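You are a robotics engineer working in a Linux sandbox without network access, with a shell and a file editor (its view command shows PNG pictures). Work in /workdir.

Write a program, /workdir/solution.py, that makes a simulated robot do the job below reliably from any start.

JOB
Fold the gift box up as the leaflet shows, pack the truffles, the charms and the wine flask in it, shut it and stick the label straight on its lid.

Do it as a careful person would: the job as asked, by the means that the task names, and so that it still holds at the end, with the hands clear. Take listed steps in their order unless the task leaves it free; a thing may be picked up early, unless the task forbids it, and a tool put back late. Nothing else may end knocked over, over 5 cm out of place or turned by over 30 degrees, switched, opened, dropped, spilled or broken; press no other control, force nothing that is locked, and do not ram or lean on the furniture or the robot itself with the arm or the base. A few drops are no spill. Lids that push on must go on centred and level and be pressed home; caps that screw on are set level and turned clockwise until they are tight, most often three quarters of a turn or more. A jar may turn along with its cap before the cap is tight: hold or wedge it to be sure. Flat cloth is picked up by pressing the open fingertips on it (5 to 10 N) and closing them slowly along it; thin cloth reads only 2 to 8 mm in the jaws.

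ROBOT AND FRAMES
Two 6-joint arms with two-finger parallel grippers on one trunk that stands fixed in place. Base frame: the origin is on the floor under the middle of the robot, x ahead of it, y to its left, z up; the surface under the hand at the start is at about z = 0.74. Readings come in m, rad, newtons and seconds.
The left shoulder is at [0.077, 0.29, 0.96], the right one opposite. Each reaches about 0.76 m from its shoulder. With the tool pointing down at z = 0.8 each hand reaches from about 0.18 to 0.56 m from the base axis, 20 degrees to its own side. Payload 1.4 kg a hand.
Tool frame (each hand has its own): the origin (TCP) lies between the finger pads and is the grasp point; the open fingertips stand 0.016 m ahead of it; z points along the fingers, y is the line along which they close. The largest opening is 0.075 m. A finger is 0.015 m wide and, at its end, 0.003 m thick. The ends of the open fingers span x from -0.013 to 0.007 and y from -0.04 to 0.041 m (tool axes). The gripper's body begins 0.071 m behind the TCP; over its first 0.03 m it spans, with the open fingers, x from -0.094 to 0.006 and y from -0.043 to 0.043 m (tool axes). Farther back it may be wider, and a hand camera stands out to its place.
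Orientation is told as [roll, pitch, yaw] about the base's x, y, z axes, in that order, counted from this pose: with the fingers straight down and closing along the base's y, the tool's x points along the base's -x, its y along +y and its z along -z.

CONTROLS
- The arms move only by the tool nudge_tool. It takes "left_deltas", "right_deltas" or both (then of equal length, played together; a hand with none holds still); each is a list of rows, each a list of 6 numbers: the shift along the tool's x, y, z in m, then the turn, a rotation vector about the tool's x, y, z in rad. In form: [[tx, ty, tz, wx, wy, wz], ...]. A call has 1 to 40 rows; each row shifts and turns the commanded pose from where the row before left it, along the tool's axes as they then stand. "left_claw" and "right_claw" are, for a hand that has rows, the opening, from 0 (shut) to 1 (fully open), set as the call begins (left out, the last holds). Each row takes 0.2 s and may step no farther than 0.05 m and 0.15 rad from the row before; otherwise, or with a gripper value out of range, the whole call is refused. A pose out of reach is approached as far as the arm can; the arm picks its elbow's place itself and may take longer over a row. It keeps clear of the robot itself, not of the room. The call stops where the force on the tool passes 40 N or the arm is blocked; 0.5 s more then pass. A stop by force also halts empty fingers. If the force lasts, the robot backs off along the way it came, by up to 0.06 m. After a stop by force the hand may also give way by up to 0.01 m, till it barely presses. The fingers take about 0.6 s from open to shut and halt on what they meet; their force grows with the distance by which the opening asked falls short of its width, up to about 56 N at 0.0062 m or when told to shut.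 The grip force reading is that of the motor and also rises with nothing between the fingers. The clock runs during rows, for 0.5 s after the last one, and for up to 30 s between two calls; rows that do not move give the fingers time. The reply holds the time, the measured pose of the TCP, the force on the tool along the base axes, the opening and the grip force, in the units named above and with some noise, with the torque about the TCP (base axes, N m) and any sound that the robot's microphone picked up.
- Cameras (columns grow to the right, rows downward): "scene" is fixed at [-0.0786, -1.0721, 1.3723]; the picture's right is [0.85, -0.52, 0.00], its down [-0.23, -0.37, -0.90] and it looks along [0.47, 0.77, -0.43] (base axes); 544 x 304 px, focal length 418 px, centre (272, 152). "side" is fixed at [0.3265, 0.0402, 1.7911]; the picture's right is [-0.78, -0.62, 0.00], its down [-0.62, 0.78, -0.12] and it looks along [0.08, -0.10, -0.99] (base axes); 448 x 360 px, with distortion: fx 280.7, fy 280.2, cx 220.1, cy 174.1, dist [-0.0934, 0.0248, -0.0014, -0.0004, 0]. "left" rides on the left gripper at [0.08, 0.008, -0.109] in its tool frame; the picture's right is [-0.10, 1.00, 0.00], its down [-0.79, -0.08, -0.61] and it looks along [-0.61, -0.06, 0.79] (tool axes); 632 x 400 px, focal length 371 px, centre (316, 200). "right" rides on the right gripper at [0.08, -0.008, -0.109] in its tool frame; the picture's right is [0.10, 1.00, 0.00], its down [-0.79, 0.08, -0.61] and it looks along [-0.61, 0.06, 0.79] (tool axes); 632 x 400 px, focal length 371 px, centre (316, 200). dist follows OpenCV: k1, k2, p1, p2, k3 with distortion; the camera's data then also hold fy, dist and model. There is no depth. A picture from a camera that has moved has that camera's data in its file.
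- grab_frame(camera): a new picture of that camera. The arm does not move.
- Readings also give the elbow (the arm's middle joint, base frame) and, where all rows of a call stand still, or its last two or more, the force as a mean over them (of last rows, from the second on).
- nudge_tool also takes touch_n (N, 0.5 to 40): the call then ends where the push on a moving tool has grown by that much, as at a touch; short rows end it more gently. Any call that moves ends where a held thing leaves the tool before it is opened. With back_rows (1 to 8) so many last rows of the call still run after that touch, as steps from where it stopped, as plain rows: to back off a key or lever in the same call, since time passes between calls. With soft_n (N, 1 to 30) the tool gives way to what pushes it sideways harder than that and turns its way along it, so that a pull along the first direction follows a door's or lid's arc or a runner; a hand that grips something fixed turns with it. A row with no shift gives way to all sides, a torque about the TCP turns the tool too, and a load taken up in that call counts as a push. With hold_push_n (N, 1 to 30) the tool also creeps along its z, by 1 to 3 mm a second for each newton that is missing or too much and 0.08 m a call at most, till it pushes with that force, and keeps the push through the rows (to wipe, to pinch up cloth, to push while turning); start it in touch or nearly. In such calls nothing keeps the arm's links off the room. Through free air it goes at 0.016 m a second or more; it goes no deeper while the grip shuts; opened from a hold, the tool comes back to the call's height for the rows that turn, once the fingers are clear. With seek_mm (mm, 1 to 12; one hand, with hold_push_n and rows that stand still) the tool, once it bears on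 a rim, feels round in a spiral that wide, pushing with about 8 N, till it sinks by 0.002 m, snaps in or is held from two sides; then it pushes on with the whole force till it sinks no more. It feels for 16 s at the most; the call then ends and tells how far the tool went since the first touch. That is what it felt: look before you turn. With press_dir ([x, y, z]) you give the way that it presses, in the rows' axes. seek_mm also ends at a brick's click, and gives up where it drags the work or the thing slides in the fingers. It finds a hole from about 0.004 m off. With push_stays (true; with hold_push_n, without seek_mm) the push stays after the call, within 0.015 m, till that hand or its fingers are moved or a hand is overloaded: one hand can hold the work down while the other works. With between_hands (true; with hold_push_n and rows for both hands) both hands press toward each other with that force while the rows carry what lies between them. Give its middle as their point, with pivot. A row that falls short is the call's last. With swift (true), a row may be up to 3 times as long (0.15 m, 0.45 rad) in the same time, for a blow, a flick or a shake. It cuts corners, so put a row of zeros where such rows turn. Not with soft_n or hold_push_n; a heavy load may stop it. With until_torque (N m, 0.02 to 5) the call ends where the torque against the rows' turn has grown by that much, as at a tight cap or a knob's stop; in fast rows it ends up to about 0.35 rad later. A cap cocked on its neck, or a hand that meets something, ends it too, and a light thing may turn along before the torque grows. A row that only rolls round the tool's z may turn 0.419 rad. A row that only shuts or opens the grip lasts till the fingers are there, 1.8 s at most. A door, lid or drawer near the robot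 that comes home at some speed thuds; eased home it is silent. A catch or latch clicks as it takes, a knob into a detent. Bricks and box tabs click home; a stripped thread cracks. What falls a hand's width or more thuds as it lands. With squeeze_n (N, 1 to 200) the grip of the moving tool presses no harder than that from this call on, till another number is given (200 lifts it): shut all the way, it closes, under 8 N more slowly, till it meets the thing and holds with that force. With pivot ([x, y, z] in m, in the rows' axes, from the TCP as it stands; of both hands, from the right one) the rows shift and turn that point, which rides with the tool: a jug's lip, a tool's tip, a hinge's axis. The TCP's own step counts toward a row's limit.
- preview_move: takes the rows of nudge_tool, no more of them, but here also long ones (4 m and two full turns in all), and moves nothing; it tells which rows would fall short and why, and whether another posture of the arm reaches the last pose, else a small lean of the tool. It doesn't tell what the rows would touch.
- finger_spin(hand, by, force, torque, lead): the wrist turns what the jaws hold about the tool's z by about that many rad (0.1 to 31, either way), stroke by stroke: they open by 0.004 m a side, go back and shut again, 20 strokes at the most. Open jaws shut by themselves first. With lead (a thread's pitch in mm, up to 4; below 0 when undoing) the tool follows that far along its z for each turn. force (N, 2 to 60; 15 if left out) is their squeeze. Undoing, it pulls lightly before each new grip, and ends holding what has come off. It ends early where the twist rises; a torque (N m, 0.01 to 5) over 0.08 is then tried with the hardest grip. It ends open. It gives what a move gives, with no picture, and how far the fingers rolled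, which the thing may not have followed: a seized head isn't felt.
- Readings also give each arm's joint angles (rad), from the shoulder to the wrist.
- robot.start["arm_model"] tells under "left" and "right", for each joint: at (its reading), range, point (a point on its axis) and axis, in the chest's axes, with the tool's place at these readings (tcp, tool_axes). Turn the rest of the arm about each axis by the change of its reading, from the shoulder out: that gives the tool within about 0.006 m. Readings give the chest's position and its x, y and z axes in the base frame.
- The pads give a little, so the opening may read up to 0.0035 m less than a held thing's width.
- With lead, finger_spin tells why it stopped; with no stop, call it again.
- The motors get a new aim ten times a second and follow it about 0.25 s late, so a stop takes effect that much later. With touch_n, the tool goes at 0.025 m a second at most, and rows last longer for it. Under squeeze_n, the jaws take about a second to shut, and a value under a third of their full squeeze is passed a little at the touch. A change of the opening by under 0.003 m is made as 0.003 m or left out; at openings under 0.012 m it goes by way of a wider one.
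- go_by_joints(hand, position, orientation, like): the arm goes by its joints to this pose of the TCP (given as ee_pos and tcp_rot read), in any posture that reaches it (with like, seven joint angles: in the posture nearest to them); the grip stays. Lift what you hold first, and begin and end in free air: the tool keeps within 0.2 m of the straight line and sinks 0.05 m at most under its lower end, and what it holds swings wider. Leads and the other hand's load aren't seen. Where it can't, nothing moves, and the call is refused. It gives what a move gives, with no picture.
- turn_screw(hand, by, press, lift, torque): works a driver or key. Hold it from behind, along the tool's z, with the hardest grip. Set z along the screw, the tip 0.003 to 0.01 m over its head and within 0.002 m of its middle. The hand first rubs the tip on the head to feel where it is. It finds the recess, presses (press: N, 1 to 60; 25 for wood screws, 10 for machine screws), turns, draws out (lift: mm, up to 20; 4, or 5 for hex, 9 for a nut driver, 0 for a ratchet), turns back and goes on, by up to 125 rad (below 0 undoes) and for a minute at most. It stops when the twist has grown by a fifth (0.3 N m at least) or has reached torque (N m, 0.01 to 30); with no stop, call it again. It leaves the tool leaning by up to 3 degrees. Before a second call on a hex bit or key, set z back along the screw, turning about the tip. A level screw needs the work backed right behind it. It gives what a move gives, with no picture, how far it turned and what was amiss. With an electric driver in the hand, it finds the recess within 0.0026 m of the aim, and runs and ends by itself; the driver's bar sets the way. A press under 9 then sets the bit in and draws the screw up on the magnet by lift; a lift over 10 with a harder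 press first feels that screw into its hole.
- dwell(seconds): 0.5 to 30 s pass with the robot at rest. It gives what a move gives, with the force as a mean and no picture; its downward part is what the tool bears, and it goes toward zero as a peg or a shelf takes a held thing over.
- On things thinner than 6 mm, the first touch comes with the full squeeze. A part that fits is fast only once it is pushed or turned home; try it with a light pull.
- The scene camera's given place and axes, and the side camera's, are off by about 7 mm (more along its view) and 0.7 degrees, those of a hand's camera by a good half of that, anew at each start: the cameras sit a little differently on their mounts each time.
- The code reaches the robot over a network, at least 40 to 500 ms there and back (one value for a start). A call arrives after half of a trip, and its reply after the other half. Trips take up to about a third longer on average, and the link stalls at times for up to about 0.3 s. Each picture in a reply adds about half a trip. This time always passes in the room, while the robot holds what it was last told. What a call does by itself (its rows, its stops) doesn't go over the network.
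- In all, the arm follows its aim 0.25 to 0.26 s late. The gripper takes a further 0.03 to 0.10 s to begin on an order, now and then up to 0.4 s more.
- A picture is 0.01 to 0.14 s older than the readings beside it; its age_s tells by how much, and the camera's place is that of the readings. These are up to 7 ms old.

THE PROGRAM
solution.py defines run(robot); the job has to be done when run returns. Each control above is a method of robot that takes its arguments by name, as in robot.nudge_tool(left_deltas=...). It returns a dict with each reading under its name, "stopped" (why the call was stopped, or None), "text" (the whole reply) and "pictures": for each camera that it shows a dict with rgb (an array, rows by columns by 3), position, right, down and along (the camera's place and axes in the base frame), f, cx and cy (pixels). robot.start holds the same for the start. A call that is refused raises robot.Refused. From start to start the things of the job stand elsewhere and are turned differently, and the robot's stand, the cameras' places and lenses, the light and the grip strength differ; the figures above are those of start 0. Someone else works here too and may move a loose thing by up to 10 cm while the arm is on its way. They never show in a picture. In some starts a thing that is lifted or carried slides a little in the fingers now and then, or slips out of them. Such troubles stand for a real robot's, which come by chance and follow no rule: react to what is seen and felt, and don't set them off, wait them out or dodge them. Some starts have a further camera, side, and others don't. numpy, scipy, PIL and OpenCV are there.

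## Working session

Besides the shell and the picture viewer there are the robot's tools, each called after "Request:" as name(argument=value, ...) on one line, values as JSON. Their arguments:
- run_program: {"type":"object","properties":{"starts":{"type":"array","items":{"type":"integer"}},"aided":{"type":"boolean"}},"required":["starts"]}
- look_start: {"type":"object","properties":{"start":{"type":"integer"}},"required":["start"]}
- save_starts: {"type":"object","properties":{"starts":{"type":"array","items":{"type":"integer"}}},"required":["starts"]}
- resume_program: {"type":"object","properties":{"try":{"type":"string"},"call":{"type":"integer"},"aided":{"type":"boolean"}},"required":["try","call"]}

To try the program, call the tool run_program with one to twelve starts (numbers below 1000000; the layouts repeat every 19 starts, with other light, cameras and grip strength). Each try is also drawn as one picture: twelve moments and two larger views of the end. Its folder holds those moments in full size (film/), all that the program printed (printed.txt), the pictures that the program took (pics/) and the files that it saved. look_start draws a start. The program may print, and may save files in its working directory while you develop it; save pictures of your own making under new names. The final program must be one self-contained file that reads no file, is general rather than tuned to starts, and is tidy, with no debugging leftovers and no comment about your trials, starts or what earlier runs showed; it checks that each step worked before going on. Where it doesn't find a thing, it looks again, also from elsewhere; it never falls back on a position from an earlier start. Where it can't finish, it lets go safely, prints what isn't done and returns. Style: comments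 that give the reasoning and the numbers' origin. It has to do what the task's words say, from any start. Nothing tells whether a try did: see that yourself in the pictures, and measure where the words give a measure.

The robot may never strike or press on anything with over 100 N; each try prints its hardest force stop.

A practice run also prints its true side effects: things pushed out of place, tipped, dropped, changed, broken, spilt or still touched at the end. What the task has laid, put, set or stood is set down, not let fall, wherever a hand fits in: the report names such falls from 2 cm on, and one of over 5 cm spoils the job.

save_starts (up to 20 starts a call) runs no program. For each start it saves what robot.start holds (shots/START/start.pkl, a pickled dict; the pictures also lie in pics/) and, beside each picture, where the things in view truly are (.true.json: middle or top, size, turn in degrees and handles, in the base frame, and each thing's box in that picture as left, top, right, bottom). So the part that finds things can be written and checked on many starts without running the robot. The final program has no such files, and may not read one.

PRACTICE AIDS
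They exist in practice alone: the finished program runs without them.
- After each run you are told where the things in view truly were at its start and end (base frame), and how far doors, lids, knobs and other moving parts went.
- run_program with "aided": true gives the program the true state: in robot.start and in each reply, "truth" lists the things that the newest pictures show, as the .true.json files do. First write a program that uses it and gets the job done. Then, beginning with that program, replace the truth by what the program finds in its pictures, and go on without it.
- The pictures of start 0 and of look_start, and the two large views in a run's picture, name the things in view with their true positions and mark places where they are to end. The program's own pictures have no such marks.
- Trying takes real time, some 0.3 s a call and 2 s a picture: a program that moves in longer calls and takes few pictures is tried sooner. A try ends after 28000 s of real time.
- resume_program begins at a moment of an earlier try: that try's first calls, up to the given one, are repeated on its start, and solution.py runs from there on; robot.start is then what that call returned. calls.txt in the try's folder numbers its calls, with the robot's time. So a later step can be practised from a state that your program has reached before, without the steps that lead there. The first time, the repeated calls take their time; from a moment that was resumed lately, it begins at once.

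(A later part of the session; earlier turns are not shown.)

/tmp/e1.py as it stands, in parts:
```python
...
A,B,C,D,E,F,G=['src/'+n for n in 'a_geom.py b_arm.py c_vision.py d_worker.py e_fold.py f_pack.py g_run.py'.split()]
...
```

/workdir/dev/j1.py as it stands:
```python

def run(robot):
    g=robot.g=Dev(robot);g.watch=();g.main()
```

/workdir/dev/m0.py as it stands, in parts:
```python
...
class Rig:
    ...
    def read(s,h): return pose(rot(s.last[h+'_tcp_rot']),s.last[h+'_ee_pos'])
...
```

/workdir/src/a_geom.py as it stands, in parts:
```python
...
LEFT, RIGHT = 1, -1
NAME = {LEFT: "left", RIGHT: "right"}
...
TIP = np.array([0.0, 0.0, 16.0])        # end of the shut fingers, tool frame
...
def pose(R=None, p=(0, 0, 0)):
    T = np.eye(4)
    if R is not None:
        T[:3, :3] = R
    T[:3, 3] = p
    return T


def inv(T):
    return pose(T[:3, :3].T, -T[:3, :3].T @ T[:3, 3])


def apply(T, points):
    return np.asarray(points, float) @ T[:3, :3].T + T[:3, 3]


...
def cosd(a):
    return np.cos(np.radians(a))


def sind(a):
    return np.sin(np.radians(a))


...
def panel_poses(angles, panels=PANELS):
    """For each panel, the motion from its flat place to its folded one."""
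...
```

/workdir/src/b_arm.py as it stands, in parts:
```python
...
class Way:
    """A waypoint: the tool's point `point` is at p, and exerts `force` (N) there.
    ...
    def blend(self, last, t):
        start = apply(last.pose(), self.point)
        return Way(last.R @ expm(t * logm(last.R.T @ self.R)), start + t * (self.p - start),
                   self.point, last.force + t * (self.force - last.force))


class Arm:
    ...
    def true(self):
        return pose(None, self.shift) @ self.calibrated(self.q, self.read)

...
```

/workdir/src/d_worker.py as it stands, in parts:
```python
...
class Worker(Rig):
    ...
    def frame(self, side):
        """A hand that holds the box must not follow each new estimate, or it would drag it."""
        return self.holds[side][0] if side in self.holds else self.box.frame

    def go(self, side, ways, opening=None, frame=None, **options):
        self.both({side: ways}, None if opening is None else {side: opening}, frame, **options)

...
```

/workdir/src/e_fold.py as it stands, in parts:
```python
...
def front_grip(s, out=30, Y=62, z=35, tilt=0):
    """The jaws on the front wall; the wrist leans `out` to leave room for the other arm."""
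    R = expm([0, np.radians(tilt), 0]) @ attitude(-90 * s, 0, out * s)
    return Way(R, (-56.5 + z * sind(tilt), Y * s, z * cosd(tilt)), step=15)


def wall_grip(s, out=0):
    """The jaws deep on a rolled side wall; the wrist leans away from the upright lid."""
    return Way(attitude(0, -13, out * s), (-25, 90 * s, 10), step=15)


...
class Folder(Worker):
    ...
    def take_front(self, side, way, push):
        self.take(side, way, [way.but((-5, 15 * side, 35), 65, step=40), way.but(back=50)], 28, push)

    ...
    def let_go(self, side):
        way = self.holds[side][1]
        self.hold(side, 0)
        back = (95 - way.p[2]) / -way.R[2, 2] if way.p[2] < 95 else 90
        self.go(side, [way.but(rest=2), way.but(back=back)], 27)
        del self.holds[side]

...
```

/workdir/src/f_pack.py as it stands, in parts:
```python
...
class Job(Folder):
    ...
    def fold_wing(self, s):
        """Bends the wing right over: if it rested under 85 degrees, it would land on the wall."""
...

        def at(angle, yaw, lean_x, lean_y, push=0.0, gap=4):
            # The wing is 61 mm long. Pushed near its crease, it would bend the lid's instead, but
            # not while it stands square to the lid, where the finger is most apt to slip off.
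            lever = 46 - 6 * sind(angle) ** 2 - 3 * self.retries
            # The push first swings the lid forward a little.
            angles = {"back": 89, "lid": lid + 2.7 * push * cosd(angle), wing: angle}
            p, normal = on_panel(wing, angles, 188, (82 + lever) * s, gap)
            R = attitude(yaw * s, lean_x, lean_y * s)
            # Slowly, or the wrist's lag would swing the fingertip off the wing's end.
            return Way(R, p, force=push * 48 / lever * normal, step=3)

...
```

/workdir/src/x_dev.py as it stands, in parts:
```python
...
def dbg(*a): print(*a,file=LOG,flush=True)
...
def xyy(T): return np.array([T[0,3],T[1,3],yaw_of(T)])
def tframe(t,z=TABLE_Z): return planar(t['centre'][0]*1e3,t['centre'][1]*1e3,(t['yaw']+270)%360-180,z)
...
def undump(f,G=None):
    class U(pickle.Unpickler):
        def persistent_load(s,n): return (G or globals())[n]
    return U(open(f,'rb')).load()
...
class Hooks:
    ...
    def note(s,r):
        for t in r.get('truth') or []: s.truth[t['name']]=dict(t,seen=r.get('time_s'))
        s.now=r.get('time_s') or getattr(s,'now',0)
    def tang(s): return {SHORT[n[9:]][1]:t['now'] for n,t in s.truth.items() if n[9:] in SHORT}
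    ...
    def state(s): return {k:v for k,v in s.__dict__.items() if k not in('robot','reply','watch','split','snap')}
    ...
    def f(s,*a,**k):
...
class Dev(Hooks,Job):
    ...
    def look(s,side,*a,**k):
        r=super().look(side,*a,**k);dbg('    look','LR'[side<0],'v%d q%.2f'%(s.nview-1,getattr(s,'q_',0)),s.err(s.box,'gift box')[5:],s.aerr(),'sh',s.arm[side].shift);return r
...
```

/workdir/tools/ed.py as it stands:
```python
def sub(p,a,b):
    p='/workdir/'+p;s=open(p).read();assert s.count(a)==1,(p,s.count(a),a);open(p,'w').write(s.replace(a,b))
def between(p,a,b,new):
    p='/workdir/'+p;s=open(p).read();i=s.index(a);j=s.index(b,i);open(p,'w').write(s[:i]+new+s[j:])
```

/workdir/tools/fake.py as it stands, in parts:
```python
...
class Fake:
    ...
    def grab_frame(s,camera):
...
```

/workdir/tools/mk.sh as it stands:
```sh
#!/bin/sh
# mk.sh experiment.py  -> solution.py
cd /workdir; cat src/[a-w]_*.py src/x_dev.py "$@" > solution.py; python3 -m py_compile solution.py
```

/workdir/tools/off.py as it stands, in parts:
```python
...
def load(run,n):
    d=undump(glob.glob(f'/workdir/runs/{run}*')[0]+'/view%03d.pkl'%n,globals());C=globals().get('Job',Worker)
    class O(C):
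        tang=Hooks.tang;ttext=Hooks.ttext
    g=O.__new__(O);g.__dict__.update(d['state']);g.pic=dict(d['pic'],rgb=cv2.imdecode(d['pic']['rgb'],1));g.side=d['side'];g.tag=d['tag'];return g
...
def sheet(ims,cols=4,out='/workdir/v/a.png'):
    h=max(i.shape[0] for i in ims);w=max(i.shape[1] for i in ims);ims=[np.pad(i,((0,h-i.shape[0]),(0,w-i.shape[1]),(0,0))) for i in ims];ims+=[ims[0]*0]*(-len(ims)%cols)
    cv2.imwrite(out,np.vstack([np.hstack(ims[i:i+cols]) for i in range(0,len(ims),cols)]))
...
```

Request:
resume_program(try="144_start258", call=327, aided=true)

```text
start 258: the program ran to its end; ended at 778 s after 11 calls; force stops 0; side effects: gift box front is still touched; picture: runs/146_start258/film.png
truly, at the start (base frame, m): gift box middle [0.414, -0.035, 0.741], turned -122.0 degrees; truffles middle [0.423, 0.36, 0.753], turned -98.0 degrees; gift box inside top [0.418, -0.037, 0.743], turned -122.0 degrees; charms middle [0.339, 0.372, 0.753], turned -98.0 degrees; wine flask middle [0.507, 0.347, 0.755], turned -8.0 degrees; label middle [0.447, -0.317, 0.815], turned -121.0 degrees; door lever middle [0.039, 0.622, 1.021], turned to -0.0 degrees (shut 0.0, open 40.0); label feeder middle [0.484, -0.339, 0.777], turned -121.0 degrees; gift box right inner wall middle [0.307, -0.21, 0.741], turned to 0.0 degrees (shut 90.0, open 0.0); gift tray middle [0.423, 0.36, 0.746], turned -98.0 degrees; gift box right wall top middle [0.327, -0.178, 0.741], turned to 0.0 degrees (shut 90.0, open 0.0); gift box right back ear middle [0.431, -0.18, 0.741], turned to 0.0 degrees (shut 90.0, open 0.0); gift box right outer wall middle [0.347, -0.144, 0.741], turned to -0.0 degrees (shut 90.0, open 0.0); gift box right lid wing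 middle [0.513, -0.222, 0.741], turned to 0.0 degrees (shut 90.0, open 0.0); gift box right front ear middle [0.277, -0.085, 0.741], turned to -0.0 degrees (shut 90.0, open 0.0); gift box back wall middle [0.493, -0.083, 0.741], turned to -0.0 degrees (shut 90.0, open 0.0)
truly, at the end (base frame, m): gift box middle [0.341, -0.004, 0.741], turned -79.0 degrees; truffles middle [0.34, 0.003, 0.751], turned -79.0 degrees; gift box inside top [0.345, -0.003, 0.743], turned -79.0 degrees; charms middle [0.339, -0.002, 0.768], turned -78.0 degrees; wine flask middle [0.341, -0.001, 0.786], turned 10.0 degrees; label middle [0.447, -0.317, 0.815], turned -121.0 degrees; gift box right front ear middle [0.326, -0.099, 0.776], turned to 89.5 degrees (shut 90.0, open 0.0); gift box front wall middle [0.285, -0.015, 0.777], turned to 89.7 degrees (shut 90.0, open 0.0); gift box right wall top middle [0.357, -0.093, 0.812], turned to 93.3 degrees (shut 90.0, open 0.0); gift box right inner wall middle [0.357, -0.089, 0.777], turned to 86.1 degrees (shut 90.0, open 0.0); gift box right outer wall middle [0.358, -0.096, 0.777], turned to 89.6 degrees (shut 90.0, open 0.0); gift box right back ear middle [0.388, -0.087, 0.775], turned to 89.5 degrees (shut 90.0, open 0.0); gift box right lid wing middle [0.378, -0.079, 0.864], turned to 93.4 degrees (shut 90.0, open 0.0); gift box left lid wing middle [0.355, 0.104, 0.865], turned to 35.1 degrees (shut 90.0, open 0.0); gift box back wall middle [0.396, 0.006, 0.777], turned to 90.9 degrees (shut 90.0, open 0.0); gift box lid middle [0.389, 0.005, 0.867], turned to 5.2 degrees (shut 90.0, open 0.0)
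truly, parts that move: door lever turns from 0 (shut) to 40 (open) degrees: -0 at the start, -0 to -0 on the way, -0 at the end; gift box right inner wall turns from 90 (shut) to 0 (open) degrees: 0 at the start, -0.1 to 108.5 on the way, 86.1 at the end; gift box right wall top turns from 90 (shut) to 0 (open) degrees: 0 at the start, -0.1 to 99.6 on the way, 93.3 at the end; gift box right back ear turns from 90 (shut) to 0 (open) degrees: 0 at the start, -0.4 to 141.1 on the way, 89.5 at the end; gift box right outer wall turns from 90 (shut) to 0 (open) degrees: -0 at the start, -4.1 to 90.4 on the way, 89.6 at the end; gift box right lid wing turns from 90 (shut) to 0 (open) degrees: 0 at the start, -1.3 to 164.2 on the way, 93.4 at the end; gift box right front ear turns from 90 (shut) to 0 (open) degrees: -0 at the start, -27.4 to 140.3 on the way, 89.5 at the end; gift box back wall turns from 90 (shut) to 0 (open) degrees: -0 at the start, -0.1 to 138.8 on the way, 90.9 at the end
```

```bash
cd /workdir && cut -c1-220 runs/146_start258/dbg.txt | sed 's/lbe.*lt.9.//; s/rbe.*rt.9.//'; tools/py - <<'E'
from off import *
fs=sorted(glob.glob('runs/146_start258/pics/*.png'));print([f.split('/')[-1] for f in fs])
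ims=[load('146_start258',n).pic['rgb'][...,::-1] for n in sorted(int(f[-7:-4]) for f in glob.glob('runs/146_start258/view*.pkl'))[:3]]
ims[0]=cv2.resize(np.ascontiguousarray(ims[0][20:230,60:392]),(632,400),interpolation=cv2.INTER_CUBIC)
sheet([np.ascontiguousarray(i) for i in ims],3)
E
```

```text
      c328 L [ 78 128 131]>[ 79 128 134] F[-2  0  0] w0 | B=89 F=90 L~-6   rw=94 box(343 -3 y9 t0)
   !! the right forearm leant on something, up to 7 N
      c330 L [ 47  45 137]>[ 71  63 142] F[-3 11  1] w0 | B~89 F=90 L=14 b=90  lw=64  rw=94 box(352 -9 y4 t0)
   !! the right forearm leant on something, up to 6 N
held B~89 F~90 L~14  lw~64  rw~94 box(352 -10 y4 t0)
   !! the right forearm leant on something, up to 5 N
      c335 L [  3 160 155]>[  4 160 157] F[-2  0  0] w0 | B=91 F=90 L~14  lw=35  rw=93 box(341 -4 y11 t0)
      c336 L [-35 150 185]>[-33 150 187] F[-1  1  0] w75 | B=91 F=90 L=5  lw=35  rw=93 box(341 -4 y11 t0)
    look L v86 q0.89  e(0.4 4.7 y-0.3) ri+4 rt-3 rw+3 lw+56 sh [0.3 0.9 0.9]
778 c327 fold_wing L TROUBLE the crease has not stayed bent | B~91 F~90 L~5  lw~35  rw~93 box(341 -4 y11 t0)
T the crease has not stayed bent
['374_scene.png', '379_scene.png', '380_right.png', '381_left.png', '384_left.png', '385_scene.png']
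```

View /workdir/v/a.png

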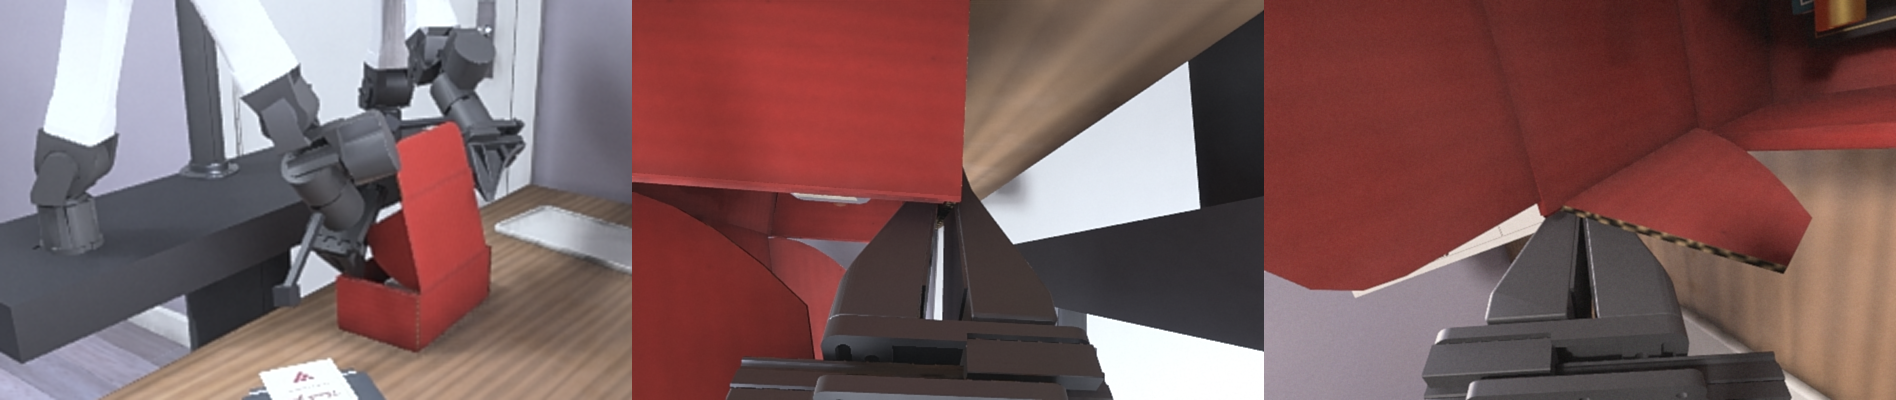

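```bash
cd /workdir && tools/py - <<'E'
from ed import *
f='src/f_pack.py'
sub(f,'''
        def at(angle, yaw, lean_x, lean_y, push=0.0, gap=4):
            # The wing is 61 mm long. Pushed near its crease, it would bend the lid's instead, but
            # not while it stands square to the lid, where the finger is most apt to slip off.
            lever = 46 - 6 * sind(angle) ** 2 - 3 * self.retries
''','''        lever = 46 - 3 * self.retries       # of 61; nearer in, the lid's crease would give first

        def at(angle, yaw, lean_x, lean_y, push=0.0, gap=4):
''')
E
cat > dev/p9.py <<'E'
def run(robot):
    R={'258':327,'246':338,'248':335}
    for k,c in R.items():
        st=undump('/workdir/runs/144_start%s/c%d.pkl'%(k,c))
        if np.abs(st['arm'][-1].read[:3,3]-1e3*np.array(robot.start['right_ee_pos'])).max()<1.5: break
    g=robot.g=Dev(robot,'144_start%s/c%d'%(k,c),c);g.keep=True
    play=g.play;A=g.arm[1]
    def p2(paths,*a,**k):
        W=paths.get(1,[])
        if len(W)<6: return play(paths,*a,**k)
        last=A.way
        for w in W:
            for t in (.5,1):
                v=w.blend(last,t);v.step=w.step;play({1:[v]});g.note(robot.grab_frame(camera='left'));g.note(robot.grab_frame(camera='scene'))
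                T=g.tang();B=tframe(g.truth['gift box']);P=inv(g.box.frame);H=panel_poses({'back':T['back'],'lid':T['lid'],('wing',1):T['wing',1]})['wing',1]
                loc=apply(inv(B@H),apply(A.true(),TIP)+(-1.3,-4.5,0))
                dbg('cmd',apply(P,v.p).round(),'tip',apply(P@A.true(),TIP).round(),'F',g.box.frame[:3,:3].T@A.felt,'L%.0f lw%.0f B%.0f'%(T['lid'],T['wing',1],T['back']),'onwing',(loc-(0,82,0)).round(),xyy(B).round())
            last=w
    g.play=p2;g.state=lambda:{k:v for k,v in Hooks.state(g).items() if k not in('play','state')}
    try: g.fold_wing(1)
    except Trouble as t: dbg('T',t)
E
tools/mk.sh dev/p9.py
```

```text
(no output)
```

Request:
resume_program(try="144_start258", call=327, aided=true)

```text
start 258: the program ran to its end; ended at 794 s after 48 calls; force stops 0; side effects: gift box front is still touched; picture: runs/147_start258/film.png
truly, at the start (base frame, m): gift box middle [0.414, -0.035, 0.741], turned -122.0 degrees; truffles middle [0.423, 0.36, 0.753], turned -98.0 degrees; gift box inside top [0.418, -0.037, 0.743], turned -122.0 degrees; charms middle [0.339, 0.372, 0.753], turned -98.0 degrees; wine flask middle [0.507, 0.347, 0.755], turned -8.0 degrees; label middle [0.447, -0.317, 0.815], turned -121.0 degrees; door lever middle [0.039, 0.622, 1.021], turned to -0.0 degrees (shut 0.0, open 40.0); label feeder middle [0.484, -0.339, 0.777], turned -121.0 degrees; gift box right inner wall middle [0.307, -0.21, 0.741], turned to 0.0 degrees (shut 90.0, open 0.0); gift tray middle [0.423, 0.36, 0.746], turned -98.0 degrees; gift box right wall top middle [0.327, -0.178, 0.741], turned to 0.0 degrees (shut 90.0, open 0.0); gift box right back ear middle [0.431, -0.18, 0.741], turned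 to 0.0 degrees (shut 90.0, open 0.0); gift box right outer wall middle [0.347, -0.144, 0.741], turned to -0.0 degrees (shut 90.0, open 0.0); gift box right lid wing middle [0.513, -0.222, 0.741], turned to 0.0 degrees (shut 90.0, open 0.0); gift box right front ear middle [0.277, -0.085, 0.741], turned to -0.0 degrees (shut 90.0, open 0.0); gift box back wall middle [0.493, -0.083, 0.741], turned to -0.0 degrees (shut 90.0, open 0.0)
truly, at the end (base frame, m): gift box middle [0.34, -0.005, 0.741], turned -79.0 degrees; truffles middle [0.34, 0.002, 0.751], turned -79.0 degrees; charms middle [0.338, -0.002, 0.768], turned -78.0 degrees; wine flask middle [0.34, -0.002, 0.786], turned 11.0 degrees; label middle [0.447, -0.317, 0.815], turned -121.0 degrees; gift box front wall middle [0.284, -0.016, 0.777], turned to 89.7 degrees (shut 90.0, open 0.0); gift box right wall top middle [0.357, -0.093, 0.812], turned to 93.2 degrees (shut 90.0, open 0.0); gift box right inner wall middle [0.356, -0.089, 0.777], turned to 86.2 degrees (shut 90.0, open 0.0); gift box right outer wall middle [0.358, -0.096, 0.777], turned to 89.6 degrees (shut 90.0, open 0.0); gift box right lid wing middle [0.377, -0.079, 0.863], turned to 93.7 degrees (shut 90.0, open 0.0); gift box left lid wing middle [0.352, 0.103, 0.865], turned to 36.1 degrees (shut 90.0, open 0.0); gift box back wall middle [0.395, 0.006, 0.777], turned to 90.9 degrees (shut 90.0, open 0.0); gift box lid middle [0.387, 0.005, 0.867], turned to 6.3 degrees (shut 90.0, open 0.0); gift box left wall top middle [0.322, 0.084, 0.812], turned to 91.6 degrees (shut 90.0, open 0.0); gift box left front ear middle [0.292, 0.078, 0.776], turned to 89.5 degrees (shut 90.0, open 0.0); gift box left inner wall middle [0.323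, 0.08, 0.777], turned to 87.8 degrees (shut 90.0, open 0.0)
truly, parts that move: door lever turns from 0 (shut) to 40 (open) degrees: -0 at the start, -0 to -0 on the way, -0 at the end; gift box right inner wall turns from 90 (shut) to 0 (open) degrees: 0 at the start, 0 to 86.2 on the way, 86.2 at the end; gift box right wall top turns from 90 (shut) to 0 (open) degrees: 0 at the start, 0 to 93.3 on the way, 93.2 at the end; gift box right back ear turns from 90 (shut) to 0 (open) degrees: 0 at the start, 0 to 89.5 on the way, 89.5 at the end; gift box right outer wall turns from 90 (shut) to 0 (open) degrees: -0 at the start, -0 to 89.6 on the way, 89.6 at the end; gift box right lid wing turns from 90 (shut) to 0 (open) degrees: 0 at the start, 0 to 94.8 on the way, 93.7 at the end; gift box right front ear turns from 90 (shut) to 0 (open) degrees: -0 at the start, -0 to 89.5 on the way, 89.5 at the end; gift box back wall turns from 90 (shut) to 0 (open) degrees: -0 at the start, -0 to 91.1 on the way, 90.9 at the end
```

```bash
cd /workdir; grep -av "leant" runs/147_start258/dbg.txt | cut -c1-170 | sed 's/lbe.*lt.9.//; s/rbe.*rt.9.//; s/\.0//g'
```

```text
cmd [ 71 128 132] tip [ 69 129 134] F [ 1.7  0 -0.4] L-2 lw-1 B89 onwing [190  47  -8] [343  -3   9]
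cmd [ 63 128 132] tip [ 60 128 134] F [ 2.4  0 -2.1] L1 lw3 B90 onwing [189  46  -5] [343  -3   9]
cmd [ 49 126 132] tip [ 46 125 134] F [2.5 2.1 0.4] L5 lw9 B91 onwing [190  43  -2] [343  -3   9]
cmd [ 35 124 131] tip [ 32 123 134] F [3.5 2.5 0.2] L8 lw19 B91 onwing [192  43  -0] [343  -3   9]
cmd [ 28 117 132] tip [ 26 115 136] F [ 4.7  2.2 -1] L9 lw30 B91 onwing [195  37  -1] [343  -3   9]
cmd [ 20 109 132] tip [ 22 106 138] F [3.9 1.8 0.3] L12 lw39 B91 onwing [200  29  -1] [343  -3   9]
cmd [ 18  98 134] tip [ 25  97 139] F [2 4.5 2.4] L14 lw42 B91 onwing [200  19  -1] [343  -3   9]
cmd [ 15  87 135] tip [ 31  90 141] F [5.1 6.7 2.8] L16 lw32 B91 onwing [200   7  -1] [343  -3  10]
cmd [ 20  75 136] tip [ 36  82 142] F [0.8 9.2 3.6] L17 lw39 B91 onwing [200  -1  -2] [344  -4   9]
cmd [ 24  63 137] tip [ 44  77 141] F [ 2.4 13.4  3.7] L18 lw51 B91 onwing [199  -2  -1] [348  -6   6]
cmd [ 32  54 137] tip [ 55  70 142] F [-0.3 15.5  6.4] L15 lw59 B91 onwing [198  -5  -1] [352  -9   4]
cmd [ 40  46 137] tip [ 64  65 140] F [-3.9 18.5  7.8] L15 lw64 B91 onwing [194 -13  -3] [352 -11   4]
cmd [ 43  45 137] tip [ 67  65 139] F [-3.4 15.4  4.8] L14 lw64 B91 onwing [193 -16  -3] [352 -11   4]
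cmd [ 46  44 137] tip [ 69  64 138] F [-1.6 12.3  7.1] L14 lw64 B91 onwing [191 -17  -3] [353 -11   4]
    look L v83 q0.90  e(0.6 5.3 y0.3) ri+4 rt-3 lw+55 sh [0.1 1.7 1.1]
793 c327 fold_wing L TROUBLE the crease has not stayed bent | B~91 F~90 L~6  lw~36  rw~94 box(340 -5 y11 t0)
T the crease has not stayed bent
```

```bash
cd /workdir && grep -a "fold_wing.*TROUBLE" runs/*/dbg.txt | sed 's/runs.//; s/.dbg.txt:/ /; s/TROUBLE.*|/X/; s/lbe.*lt.9.//; s/rbe.*rt.9.//' | cut -c1-130; ls -d runs/13[2-9]* runs/14[01]*; grep -a "fold_wing" runs/13[2-5]*/dbg.txt | head -5 | cut -c1-100
```

```text
105_start57 682 c308 fold_wing R X B~89 F~90 L~-5   rw~84 box(343 6 y11 t0)
116_start128 674 c300 fold_wing R X B~89 F~90 L~2   box(349 -9 y13 t0)
116_start128 707 c318 fold_wing R X B~89 F~90 L~2   box(350 -8 y14 t0)
116_start128 740 c336 fold_wing R X B~89 F~90 L~2   box(350 -7 y14 t0)
118_start140 762 c315 fold_wing L X B~89 F~90  lw~89  rw~93 box(344 10 y11 t0)
121_start155 713 c312 fold_wing R X B~89 F~90 L~-6   rw~94 box(369 4 y21 t0)
121_start155 744 c324 fold_wing R X B~89 F~90 L~-5   rw~99 box(370 4 y21 t0)
121_start155 775 c336 fold_wing R X B~89 F~90 L~-4   rw~99 box(370 4 y21 t0)
121_start158 708 c316 fold_wing R X B~89 F~89 L~-6   rw~91 box(340 25 y15 t0)
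121_start166 775 c299 fold_wing R X B~89 F~90   rw~15 box(357 -9 y17 t0)
121_start166 810 c311 fold_wing R X B~89 F~90   rw~15 box(357 -9 y17 t0)
121_start166 844 c323 fold_wing R X B~89 F~90   rw~16 box(357 -9 y17 t0)
123_start166 792 c299 fold_wing R X B~89 F~90 L~2   rw~17 box(357 -9 y17 t0)
131_start242 748 c313 fold_wing L X B~89 F~90 L~-12   rw~62 box(354 -23 y14 t0)
131_start242 777 c324 fold_wing L X B~90 F~90 L~-12  lw~-2  rw~62 box(356 -24 y13 t0)
131_start242 806 c335 fold_wing L X B~90 F~90 L~-12  lw~-5  rw~62 box(356 -24 y13 t0)
133_start242 707 c297 fold_wing R X B~90 F~89   rw~20 box(351 -22 y15 t0)
144_start246 739 c338 fold_wing L X B~91 F~90 L~5  lw~38  rw~93 box(367 -17 y21 t0)
144_start248 754 c335 fold_wing L X B~91 F~90 L~5 b=90  lw~37  rw~91 box(365 -12 y20 t0)
144_start258 778 c327 fold_wing L X B~91 F~90 L~5  lw~35  rw~94 box(340 -5 y11 t0)
146_start258 778 c327 fold_wing L X B~91 F~90 L~5  lw~35  rw~93 box(341 -4 y11 t0)
147_start258 793 c327 fold_wing L X B~91 F~90 L~6  lw~36  rw~94 box(340 -5 y11 t0)
runs/132_start242
runs/133_start242
runs/134_start232
runs/135_start242
runs/136_start240
runs/137_start240
runs/138_start240
runs/139_start240
runs/140_start232
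runs/141_start232
runs/132_start242/dbg.txt:719 c297 fold_wing R | B~89 F~90 L~-2 lbe~90 lfe~90 li~87 lo~90 lt~94 rbe~
runs/133_start242/dbg.txt:707 c297 fold_wing R TROUBLE the crease has not stayed bent | B~90 F~89 lb
runs/135_start242/dbg.txt:715 c297 fold_wing R | B~89 F~89 L~-6 lbe~90 lfe~90 li~87 lo~90 lt~94 rbe~
runs/135_start242/dbg.txt:765 c314 fold_wing L | B~89 F~90 lbe~90 lfe~90 li~87 lo~90 lt~93 lw~94 rbe
```

```bash
cd /workdir && cat > dev/p9.py <<'E'
def logged(g,robot):
    play=g.play
    def p2(paths,*a,**k):
        s=next(iter(paths));W=paths[s];A=g.arm[s]
        if len(W)<6 or g.stage!='fold_wing': return play(paths,*a,**k)
        last=A.way;e=(g.box.frame-tframe(g.truth['gift box']))[:3,3];o=[]
        for w in W:
            for t in (.5,1):
                v=w.blend(last,t);v.step=w.step;play({s:[v]});g.note(robot.grab_frame(camera=NAME[s]));g.note(robot.grab_frame(camera='scene'))
                T=g.tang();B=tframe(g.truth['gift box']);H=panel_poses({'back':T['back'],'lid':T['lid'],('wing',s):T['wing',s]})['wing',s]
                loc=apply(inv(B@H),apply(A.true(),TIP)-e)
                o.append('%.0f:L%.0f r%.0f'%(T['wing',s],T['lid']+2.2*(T['back']-89),abs(loc[1])-82))
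            last=w
        dbg('SWEEP',s,'lid0 %.0f'%g.box.angles['lid'],' '.join(o))
    g.play=p2;g.state=lambda:{k:v for k,v in Hooks.state(g).items() if k not in('play','state')}
def run(robot):
    g=robot.g=Dev(robot,'144_start258/c310',310);logged(g,robot)
    g.fold_wing(-1)
    g.take_front(RIGHT, front_grip(RIGHT, 42, 46, 48), 14)
    g.let_go(LEFT)
    g.go(LEFT, [Way(wall_grip(LEFT).R, (-62, 110, 110))])
    g.look(LEFT, {"lid": 3})
    try: g.fold_wing(1)
    except Trouble as t: dbg('T',t)
E
tools/py - <<'E'
from ed import *
f='src/f_pack.py'
sub(f,'''            # The push first swings the lid forward a little.
            angles = {"back": 89, "lid": lid + 2.7 * push * cosd(angle), wing: angle}
''','''            # Wherever the lid stood, the push first swings it forward, and in the end back.
            swung = np.interp(angle, (30, 90, 120, 150), (10, 4, -3, -9))
            angles = {"back": 89, "lid": lid + (swung - lid) * min(push / 3, 1), wing: angle}
''')
E
tools/mk.sh dev/p9.py
```

```text
(no output)
```

Request:
resume_program(try="144_start258", call=310, aided=true)

```text
start 258: the program ran to its end; ended at 809 s after 105 calls; force stops 0; side effects: gift box front is still touched; picture: runs/148_start258/film.png
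truly, at the start (base frame, m): gift box middle [0.414, -0.035, 0.741], turned -122.0 degrees; truffles middle [0.423, 0.36, 0.753], turned -98.0 degrees; gift box inside top [0.418, -0.037, 0.743], turned -122.0 degrees; charms middle [0.339, 0.372, 0.753], turned -98.0 degrees; wine flask middle [0.507, 0.347, 0.755], turned -8.0 degrees; label middle [0.447, -0.317, 0.815], turned -121.0 degrees; door lever middle [0.039, 0.622, 1.021], turned to -0.0 degrees (shut 0.0, open 40.0); label feeder middle [0.484, -0.339, 0.777], turned -121.0 degrees; gift box right inner wall middle [0.307, -0.21, 0.741], turned to 0.0 degrees (shut 90.0, open 0.0); gift tray middle [0.423, 0.36, 0.746], turned -98.0 degrees; gift box right wall top middle [0.327, -0.178, 0.741], turned to 0.0 degrees (shut 90.0, open 0.0); gift box right back ear middle [0.431, -0.18, 0.741], turned to 0.0 degrees (shut 90.0, open 0.0); gift box right outer wall middle [0.347, -0.144, 0.741], turned to -0.0 degrees (shut 90.0, open 0.0); gift box right lid wing middle [0.513, -0.222, 0.741], turned to 0.0 degrees (shut 90.0, open 0.0); gift box right front ear middle [0.277, -0.085, 0.741], turned to -0.0 degrees (shut 90.0, open 0.0); gift box back wall middle [0.493, -0.083, 0.741], turned to -0.0 degrees (shut 90.0, open 0.0)
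truly, at the end (base frame, m): gift box middle [0.343, -0.003, 0.741], turned -81.0 degrees; truffles middle [0.343, 0.005, 0.751], turned -81.0 degrees; gift box inside top [0.347, -0.002, 0.743], turned -81.0 degrees; charms middle [0.342, 0.0, 0.768], turned -80.0 degrees; wine flask middle [0.343, 0.0, 0.786], turned 9.0 degrees; label middle [0.447, -0.317, 0.815], turned -121.0 degrees; gift box right front ear middle [0.327, -0.097, 0.776], turned to 89.5 degrees (shut 90.0, open 0.0); gift box front wall middle [0.287, -0.012, 0.777], turned to 89.7 degrees (shut 90.0, open 0.0); gift box right wall top middle [0.358, -0.092, 0.812], turned to 93.3 degrees (shut 90.0, open 0.0); gift box right inner wall middle [0.357, -0.088, 0.777], turned to 86.1 degrees (shut 90.0, open 0.0); gift box right outer wall middle [0.358, -0.095, 0.777], turned to 89.6 degrees (shut 90.0, open 0.0); gift box right back ear middle [0.389, -0.086, 0.776], turned to 89.5 degrees (shut 90.0, open 0.0); gift box right lid wing middle [0.389, -0.076, 0.868], turned to 95.5 degrees (shut 90.0, open 0.0); gift box left lid wing middle [0.364, 0.081, 0.868], turned to 96.1 degrees (shut 90.0, open 0.0); gift box back wall middle [0.399, 0.007, 0.777], turned to 89.1 degrees (shut 90.0, open 0.0); gift box left wall top middle [0.329, 0.086, 0.812], turned to 91.9 degrees (shut 90.0, open 0.0)
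truly, parts that move: door lever turns from 0 (shut) to 40 (open) degrees: -0 at the start, -0 to -0 on the way, -0 at the end; gift box right inner wall turns from 90 (shut) to 0 (open) degrees: 0 at the start, -0.1 to 108.5 on the way, 86.1 at the end; gift box right wall top turns from 90 (shut) to 0 (open) degrees: 0 at the start, -0.1 to 99.6 on the way, 93.3 at the end; gift box right back ear turns from 90 (shut) to 0 (open) degrees: 0 at the start, -0.4 to 141.1 on the way, 89.5 at the end; gift box right outer wall turns from 90 (shut) to 0 (open) degrees: -0 at the start, -4.1 to 90.4 on the way, 89.6 at the end; gift box right lid wing turns from 90 (shut) to 0 (open) degrees: 0 at the start, -1.3 to 162.4 on the way, 95.5 at the end; gift box right front ear turns from 90 (shut) to 0 (open) degrees: -0 at the start, -27.4 to 140.3 on the way, 89.5 at the end; gift box back wall turns from 90 (shut) to 0 (open) degrees: -0 at the start, -0.1 to 138.8 on the way, 89.1 at the end
```

```bash
cd /workdir; cat runs/148_start258/dbg.txt | cut -c1-230 | sed 's/lbe.*lt.9.//; s/rbe.*rt.9.//; s/\.0//g'
```

```text
SWEEP -1 lid0 -3 -0:L-1 r46 6:L-1 r46 20:L-1 r44 45:L-1 r52 58:L-1 r51 70:L-1 r53 84:L-1 r50 97:L-1 r50 111:L0 r44 125:L-1 r43 141:L-2 r41 153:L-4 r41 158:L-4 r41 162:L-5 r41
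    settle off 3.6
    look R v79 q0.98  e(1.1 6 y0.2) ri+4 rt-3 rw-4 li+3 lt-3 L+3 sh [-1.1 -0.1 -2]
745 c310 fold_wing R | B~89 F~90 L~-5   rw~96 box(343 -3 y9 t0)
    look L v81 q0.98  e(1.6 4.4 y0) ri+4 rt-3 L+3 sh [-2.2  2.4  1.1]
SWEEP 1 lid0 -2 -1:L-5 r47 3:L-5 r47 10:L-5 r47 25:L-5 r53 38:L-5 r53 57:L-5 r56 79:L-5 r56 96:L1 r49 112:L-1 r45 126:L-2 r44 141:L-3 r41 154:L-5 r41 159:L-5 r40 163:L-5 r40
    look L v83 q0.98  e(1.3 4.4 y0.3) ri+4 rt-3 L+4 sh [ 0.5  2.9 -2.9]
808 c367 fold_wing L | B~89 F~90 L~-6  lw~96  rw~96 box(343 -3 y9 t0)
```

```bash
cd /workdir && cat > dev/p9.py <<'E'
DX=-8
def run(robot):
    g=robot.g=Dev(robot,'144_start258/c310',310)
    def wing(s):
        g.box.frame=g.box.frame@pose(None,(DX,0,0))
        try: g.fold_wing(s)
        except Trouble as t: dbg('T',t)
    wing(-1)
    g.take_front(RIGHT, front_grip(RIGHT, 42, 46, 48), 14)
    g.let_go(LEFT)
    g.go(LEFT, [Way(wall_grip(LEFT).R, (-62, 110, 110))])
    g.look(LEFT, {"lid": 3})
    wing(1)
    print(g.tang()['wing',1],g.tang()['wing',-1])
E
tools/mk.sh dev/p9.py
```

```text
(no output)
```

Request:
resume_program(try="144_start258", call=310, aided=true)

```text
start 258: the program ran to its end; ended at 779 s after 25 calls; force stops 0; side effects: gift box front is still touched; picture: runs/149_start258/film.png
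truly, at the start (base frame, m): gift box middle [0.414, -0.035, 0.741], turned -122.0 degrees; truffles middle [0.423, 0.36, 0.753], turned -98.0 degrees; gift box inside top [0.418, -0.037, 0.743], turned -122.0 degrees; charms middle [0.339, 0.372, 0.753], turned -98.0 degrees; wine flask middle [0.507, 0.347, 0.755], turned -8.0 degrees; label middle [0.447, -0.317, 0.815], turned -121.0 degrees; door lever middle [0.039, 0.622, 1.021], turned to -0.0 degrees (shut 0.0, open 40.0); label feeder middle [0.484, -0.339, 0.777], turned -121.0 degrees; gift box right inner wall middle [0.307, -0.21, 0.741], turned to 0.0 degrees (shut 90.0, open 0.0); gift tray middle [0.423, 0.36, 0.746], turned -98.0 degrees; gift box right wall top middle [0.327, -0.178, 0.741], turned to 0.0 degrees (shut 90.0, open 0.0); gift box right back ear middle [0.431, -0.18, 0.741], turned to 0.0 degrees (shut 90.0, open 0.0); gift box right outer wall middle [0.347, -0.144, 0.741], turned to -0.0 degrees (shut 90.0, open 0.0); gift box right lid wing middle [0.513, -0.222, 0.741], turned to 0.0 degrees (shut 90.0, open 0.0); gift box right front ear middle [0.277, -0.085, 0.741], turned to -0.0 degrees (shut 90.0, open 0.0); gift box back wall middle [0.493, -0.083, 0.741], turned to -0.0 degrees (shut 90.0, open 0.0)
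truly, at the end (base frame, m): gift box middle [0.343, -0.003, 0.741], turned -81.0 degrees; truffles middle [0.343, 0.004, 0.751], turned -81.0 degrees; charms middle [0.342, 0.0, 0.768], turned -80.0 degrees; wine flask middle [0.343, 0.0, 0.786], turned 9.0 degrees; label middle [0.447, -0.317, 0.815], turned -121.0 degrees; gift box front wall middle [0.287, -0.012, 0.777], turned to 89.9 degrees (shut 90.0, open 0.0); gift box right wall top middle [0.357, -0.092, 0.812], turned to 93.3 degrees (shut 90.0, open 0.0); gift box right inner wall middle [0.357, -0.088, 0.777], turned to 86.1 degrees (shut 90.0, open 0.0); gift box right outer wall middle [0.358, -0.095, 0.777], turned to 89.6 degrees (shut 90.0, open 0.0); gift box right back ear middle [0.389, -0.087, 0.776], turned to 89.5 degrees (shut 90.0, open 0.0); gift box left lid wing middle [0.363, 0.084, 0.868], turned to 87.8 degrees (shut 90.0, open 0.0); gift box back wall middle [0.399, 0.006, 0.777], turned to 89.1 degrees (shut 90.0, open 0.0); gift box right lid wing middle [0.409, -0.1, 0.868], turned to 23.8 degrees (shut 90.0, open 0.0); gift box left wall top middle [0.328, 0.086, 0.812], turned to 91.8 degrees (shut 90.0, open 0.0); gift box lid middle [0.402, 0.007, 0.867], turned to -1.5 degrees (shut 90.0, open 0.0); gift box left front ear middle [0.297, 0.081, 0.776], turned to 89.5 degrees (shut 90.0, open 0.0)
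truly, parts that move: door lever turns from 0 (shut) to 40 (open) degrees: -0 at the start, -0 to -0 on the way, -0 at the end; gift box right inner wall turns from 90 (shut) to 0 (open) degrees: 0 at the start, 0 to 86.1 on the way, 86.1 at the end; gift box right wall top turns from 90 (shut) to 0 (open) degrees: 0 at the start, 0 to 93.4 on the way, 93.3 at the end; gift box right back ear turns from 90 (shut) to 0 (open) degrees: 0 at the start, 0 to 89.5 on the way, 89.5 at the end; gift box right outer wall turns from 90 (shut) to 0 (open) degrees: -0 at the start, -0 to 89.6 on the way, 89.6 at the end; gift box right lid wing turns from 90 (shut) to 0 (open) degrees: 0 at the start, -0.8 to 32 on the way, 23.8 at the end; gift box right front ear turns from 90 (shut) to 0 (open) degrees: -0 at the start, -0 to 89.5 on the way, 89.5 at the end; gift box back wall turns from 90 (shut) to 0 (open) degrees: -0 at the start, -0 to 89.4 on the way, 89.1 at the end
87.8 23.8
```

```bash
cd /workdir && sed -i 's/^DX=-8/DX=4/' dev/p9.py && tools/mk.sh dev/p9.py
```

```text
(no output)
```

Request:
resume_program(try="144_start258", call=310, aided=true)

```text
start 258: the program ran to its end; ended at 778 s after 25 calls; force stops 0; side effects: gift box front is still touched; picture: runs/150_start258/film.png
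truly, at the start (base frame, m): gift box middle [0.414, -0.035, 0.741], turned -122.0 degrees; truffles middle [0.423, 0.36, 0.753], turned -98.0 degrees; gift box inside top [0.418, -0.037, 0.743], turned -122.0 degrees; charms middle [0.339, 0.372, 0.753], turned -98.0 degrees; wine flask middle [0.507, 0.347, 0.755], turned -8.0 degrees; label middle [0.447, -0.317, 0.815], turned -121.0 degrees; door lever middle [0.039, 0.622, 1.021], turned to -0.0 degrees (shut 0.0, open 40.0); label feeder middle [0.484, -0.339, 0.777], turned -121.0 degrees; gift box right inner wall middle [0.307, -0.21, 0.741], turned to 0.0 degrees (shut 90.0, open 0.0); gift tray middle [0.423, 0.36, 0.746], turned -98.0 degrees; gift box right wall top middle [0.327, -0.178, 0.741], turned to 0.0 degrees (shut 90.0, open 0.0); gift box right back ear middle [0.431, -0.18, 0.741], turned to 0.0 degrees (shut 90.0, open 0.0); gift box right outer wall middle [0.347, -0.144, 0.741], turned to -0.0 degrees (shut 90.0, open 0.0); gift box right lid wing middle [0.513, -0.222, 0.741], turned to 0.0 degrees (shut 90.0, open 0.0); gift box right front ear middle [0.277, -0.085, 0.741], turned to -0.0 degrees (shut 90.0, open 0.0); gift box back wall middle [0.493, -0.083, 0.741], turned to -0.0 degrees (shut 90.0, open 0.0)
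truly, at the end (base frame, m): gift box middle [0.343, -0.003, 0.741], turned -81.0 degrees; truffles middle [0.343, 0.004, 0.751], turned -81.0 degrees; charms middle [0.342, 0.0, 0.768], turned -79.0 degrees; wine flask middle [0.343, 0.0, 0.786], turned 9.0 degrees; label middle [0.447, -0.317, 0.815], turned -121.0 degrees; gift box front wall middle [0.287, -0.012, 0.777], turned to 89.7 degrees (shut 90.0, open 0.0); gift box right wall top middle [0.358, -0.092, 0.812], turned to 93.3 degrees (shut 90.0, open 0.0); gift box right inner wall middle [0.357, -0.088, 0.777], turned to 86.1 degrees (shut 90.0, open 0.0); gift box right outer wall middle [0.358, -0.095, 0.777], turned to 89.6 degrees (shut 90.0, open 0.0); gift box right back ear middle [0.389, -0.087, 0.776], turned to 89.5 degrees (shut 90.0, open 0.0); gift box right lid wing middle [0.389, -0.076, 0.868], turned to 94.6 degrees (shut 90.0, open 0.0); gift box left lid wing middle [0.363, 0.081, 0.868], turned to 95.0 degrees (shut 90.0, open 0.0); gift box back wall middle [0.399, 0.006, 0.777], turned to 89.1 degrees (shut 90.0, open 0.0); gift box left wall top middle [0.328, 0.086, 0.812], turned to 91.8 degrees (shut 90.0, open 0.0); gift box lid middle [0.402, 0.007, 0.867], turned to -1.4 degrees (shut 90.0, open 0.0); gift box left front ear middle [0.297, 0.081, 0.776], turned to 89.5 degrees (shut 90.0, open 0.0)
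truly, parts that move: door lever turns from 0 (shut) to 40 (open) degrees: -0 at the start, -0 to -0 on the way, -0 at the end; gift box right inner wall turns from 90 (shut) to 0 (open) degrees: 0 at the start, 0 to 86.1 on the way, 86.1 at the end; gift box right wall top turns from 90 (shut) to 0 (open) degrees: 0 at the start, 0 to 93.4 on the way, 93.3 at the end; gift box right back ear turns from 90 (shut) to 0 (open) degrees: 0 at the start, 0 to 89.5 on the way, 89.5 at the end; gift box right outer wall turns from 90 (shut) to 0 (open) degrees: -0 at the start, -0 to 89.6 on the way, 89.6 at the end; gift box right lid wing turns from 90 (shut) to 0 (open) degrees: 0 at the start, -0.8 to 164.8 on the way, 94.6 at the end; gift box right front ear turns from 90 (shut) to 0 (open) degrees: -0 at the start, -0 to 89.5 on the way, 89.5 at the end; gift box back wall turns from 90 (shut) to 0 (open) degrees: -0 at the start, -0 to 89.3 on the way, 89.1 at the end
95.0 94.6
```

```bash
cd /workdir && tools/py - <<'E'
from ed import *
f='src/f_pack.py'
sub(f,'''            # Wherever the lid stood, the push first swings it forward, and in the end back.
            swung = np.interp(angle, (30, 90, 120, 150), (10, 4, -3, -9))
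''','''            # The push first swings the lid forward and in the end back, wherever it stood. The
            # finger has to allow for 12 degrees on the left, and for 5 on the right.
            swung = np.interp(angle, (45, 150), (8.5 + 3.5 * s, -9))
''')
E
tools/mk.sh dev/j1.py && timeout 300 python3 tools/fake.py 9 2>&1 | tail -3
```

```text
9 t=780 340,-80,6 362,-117,5 329,-12,-1 330,50,0 362,-56,27 344,3,9  
     
```

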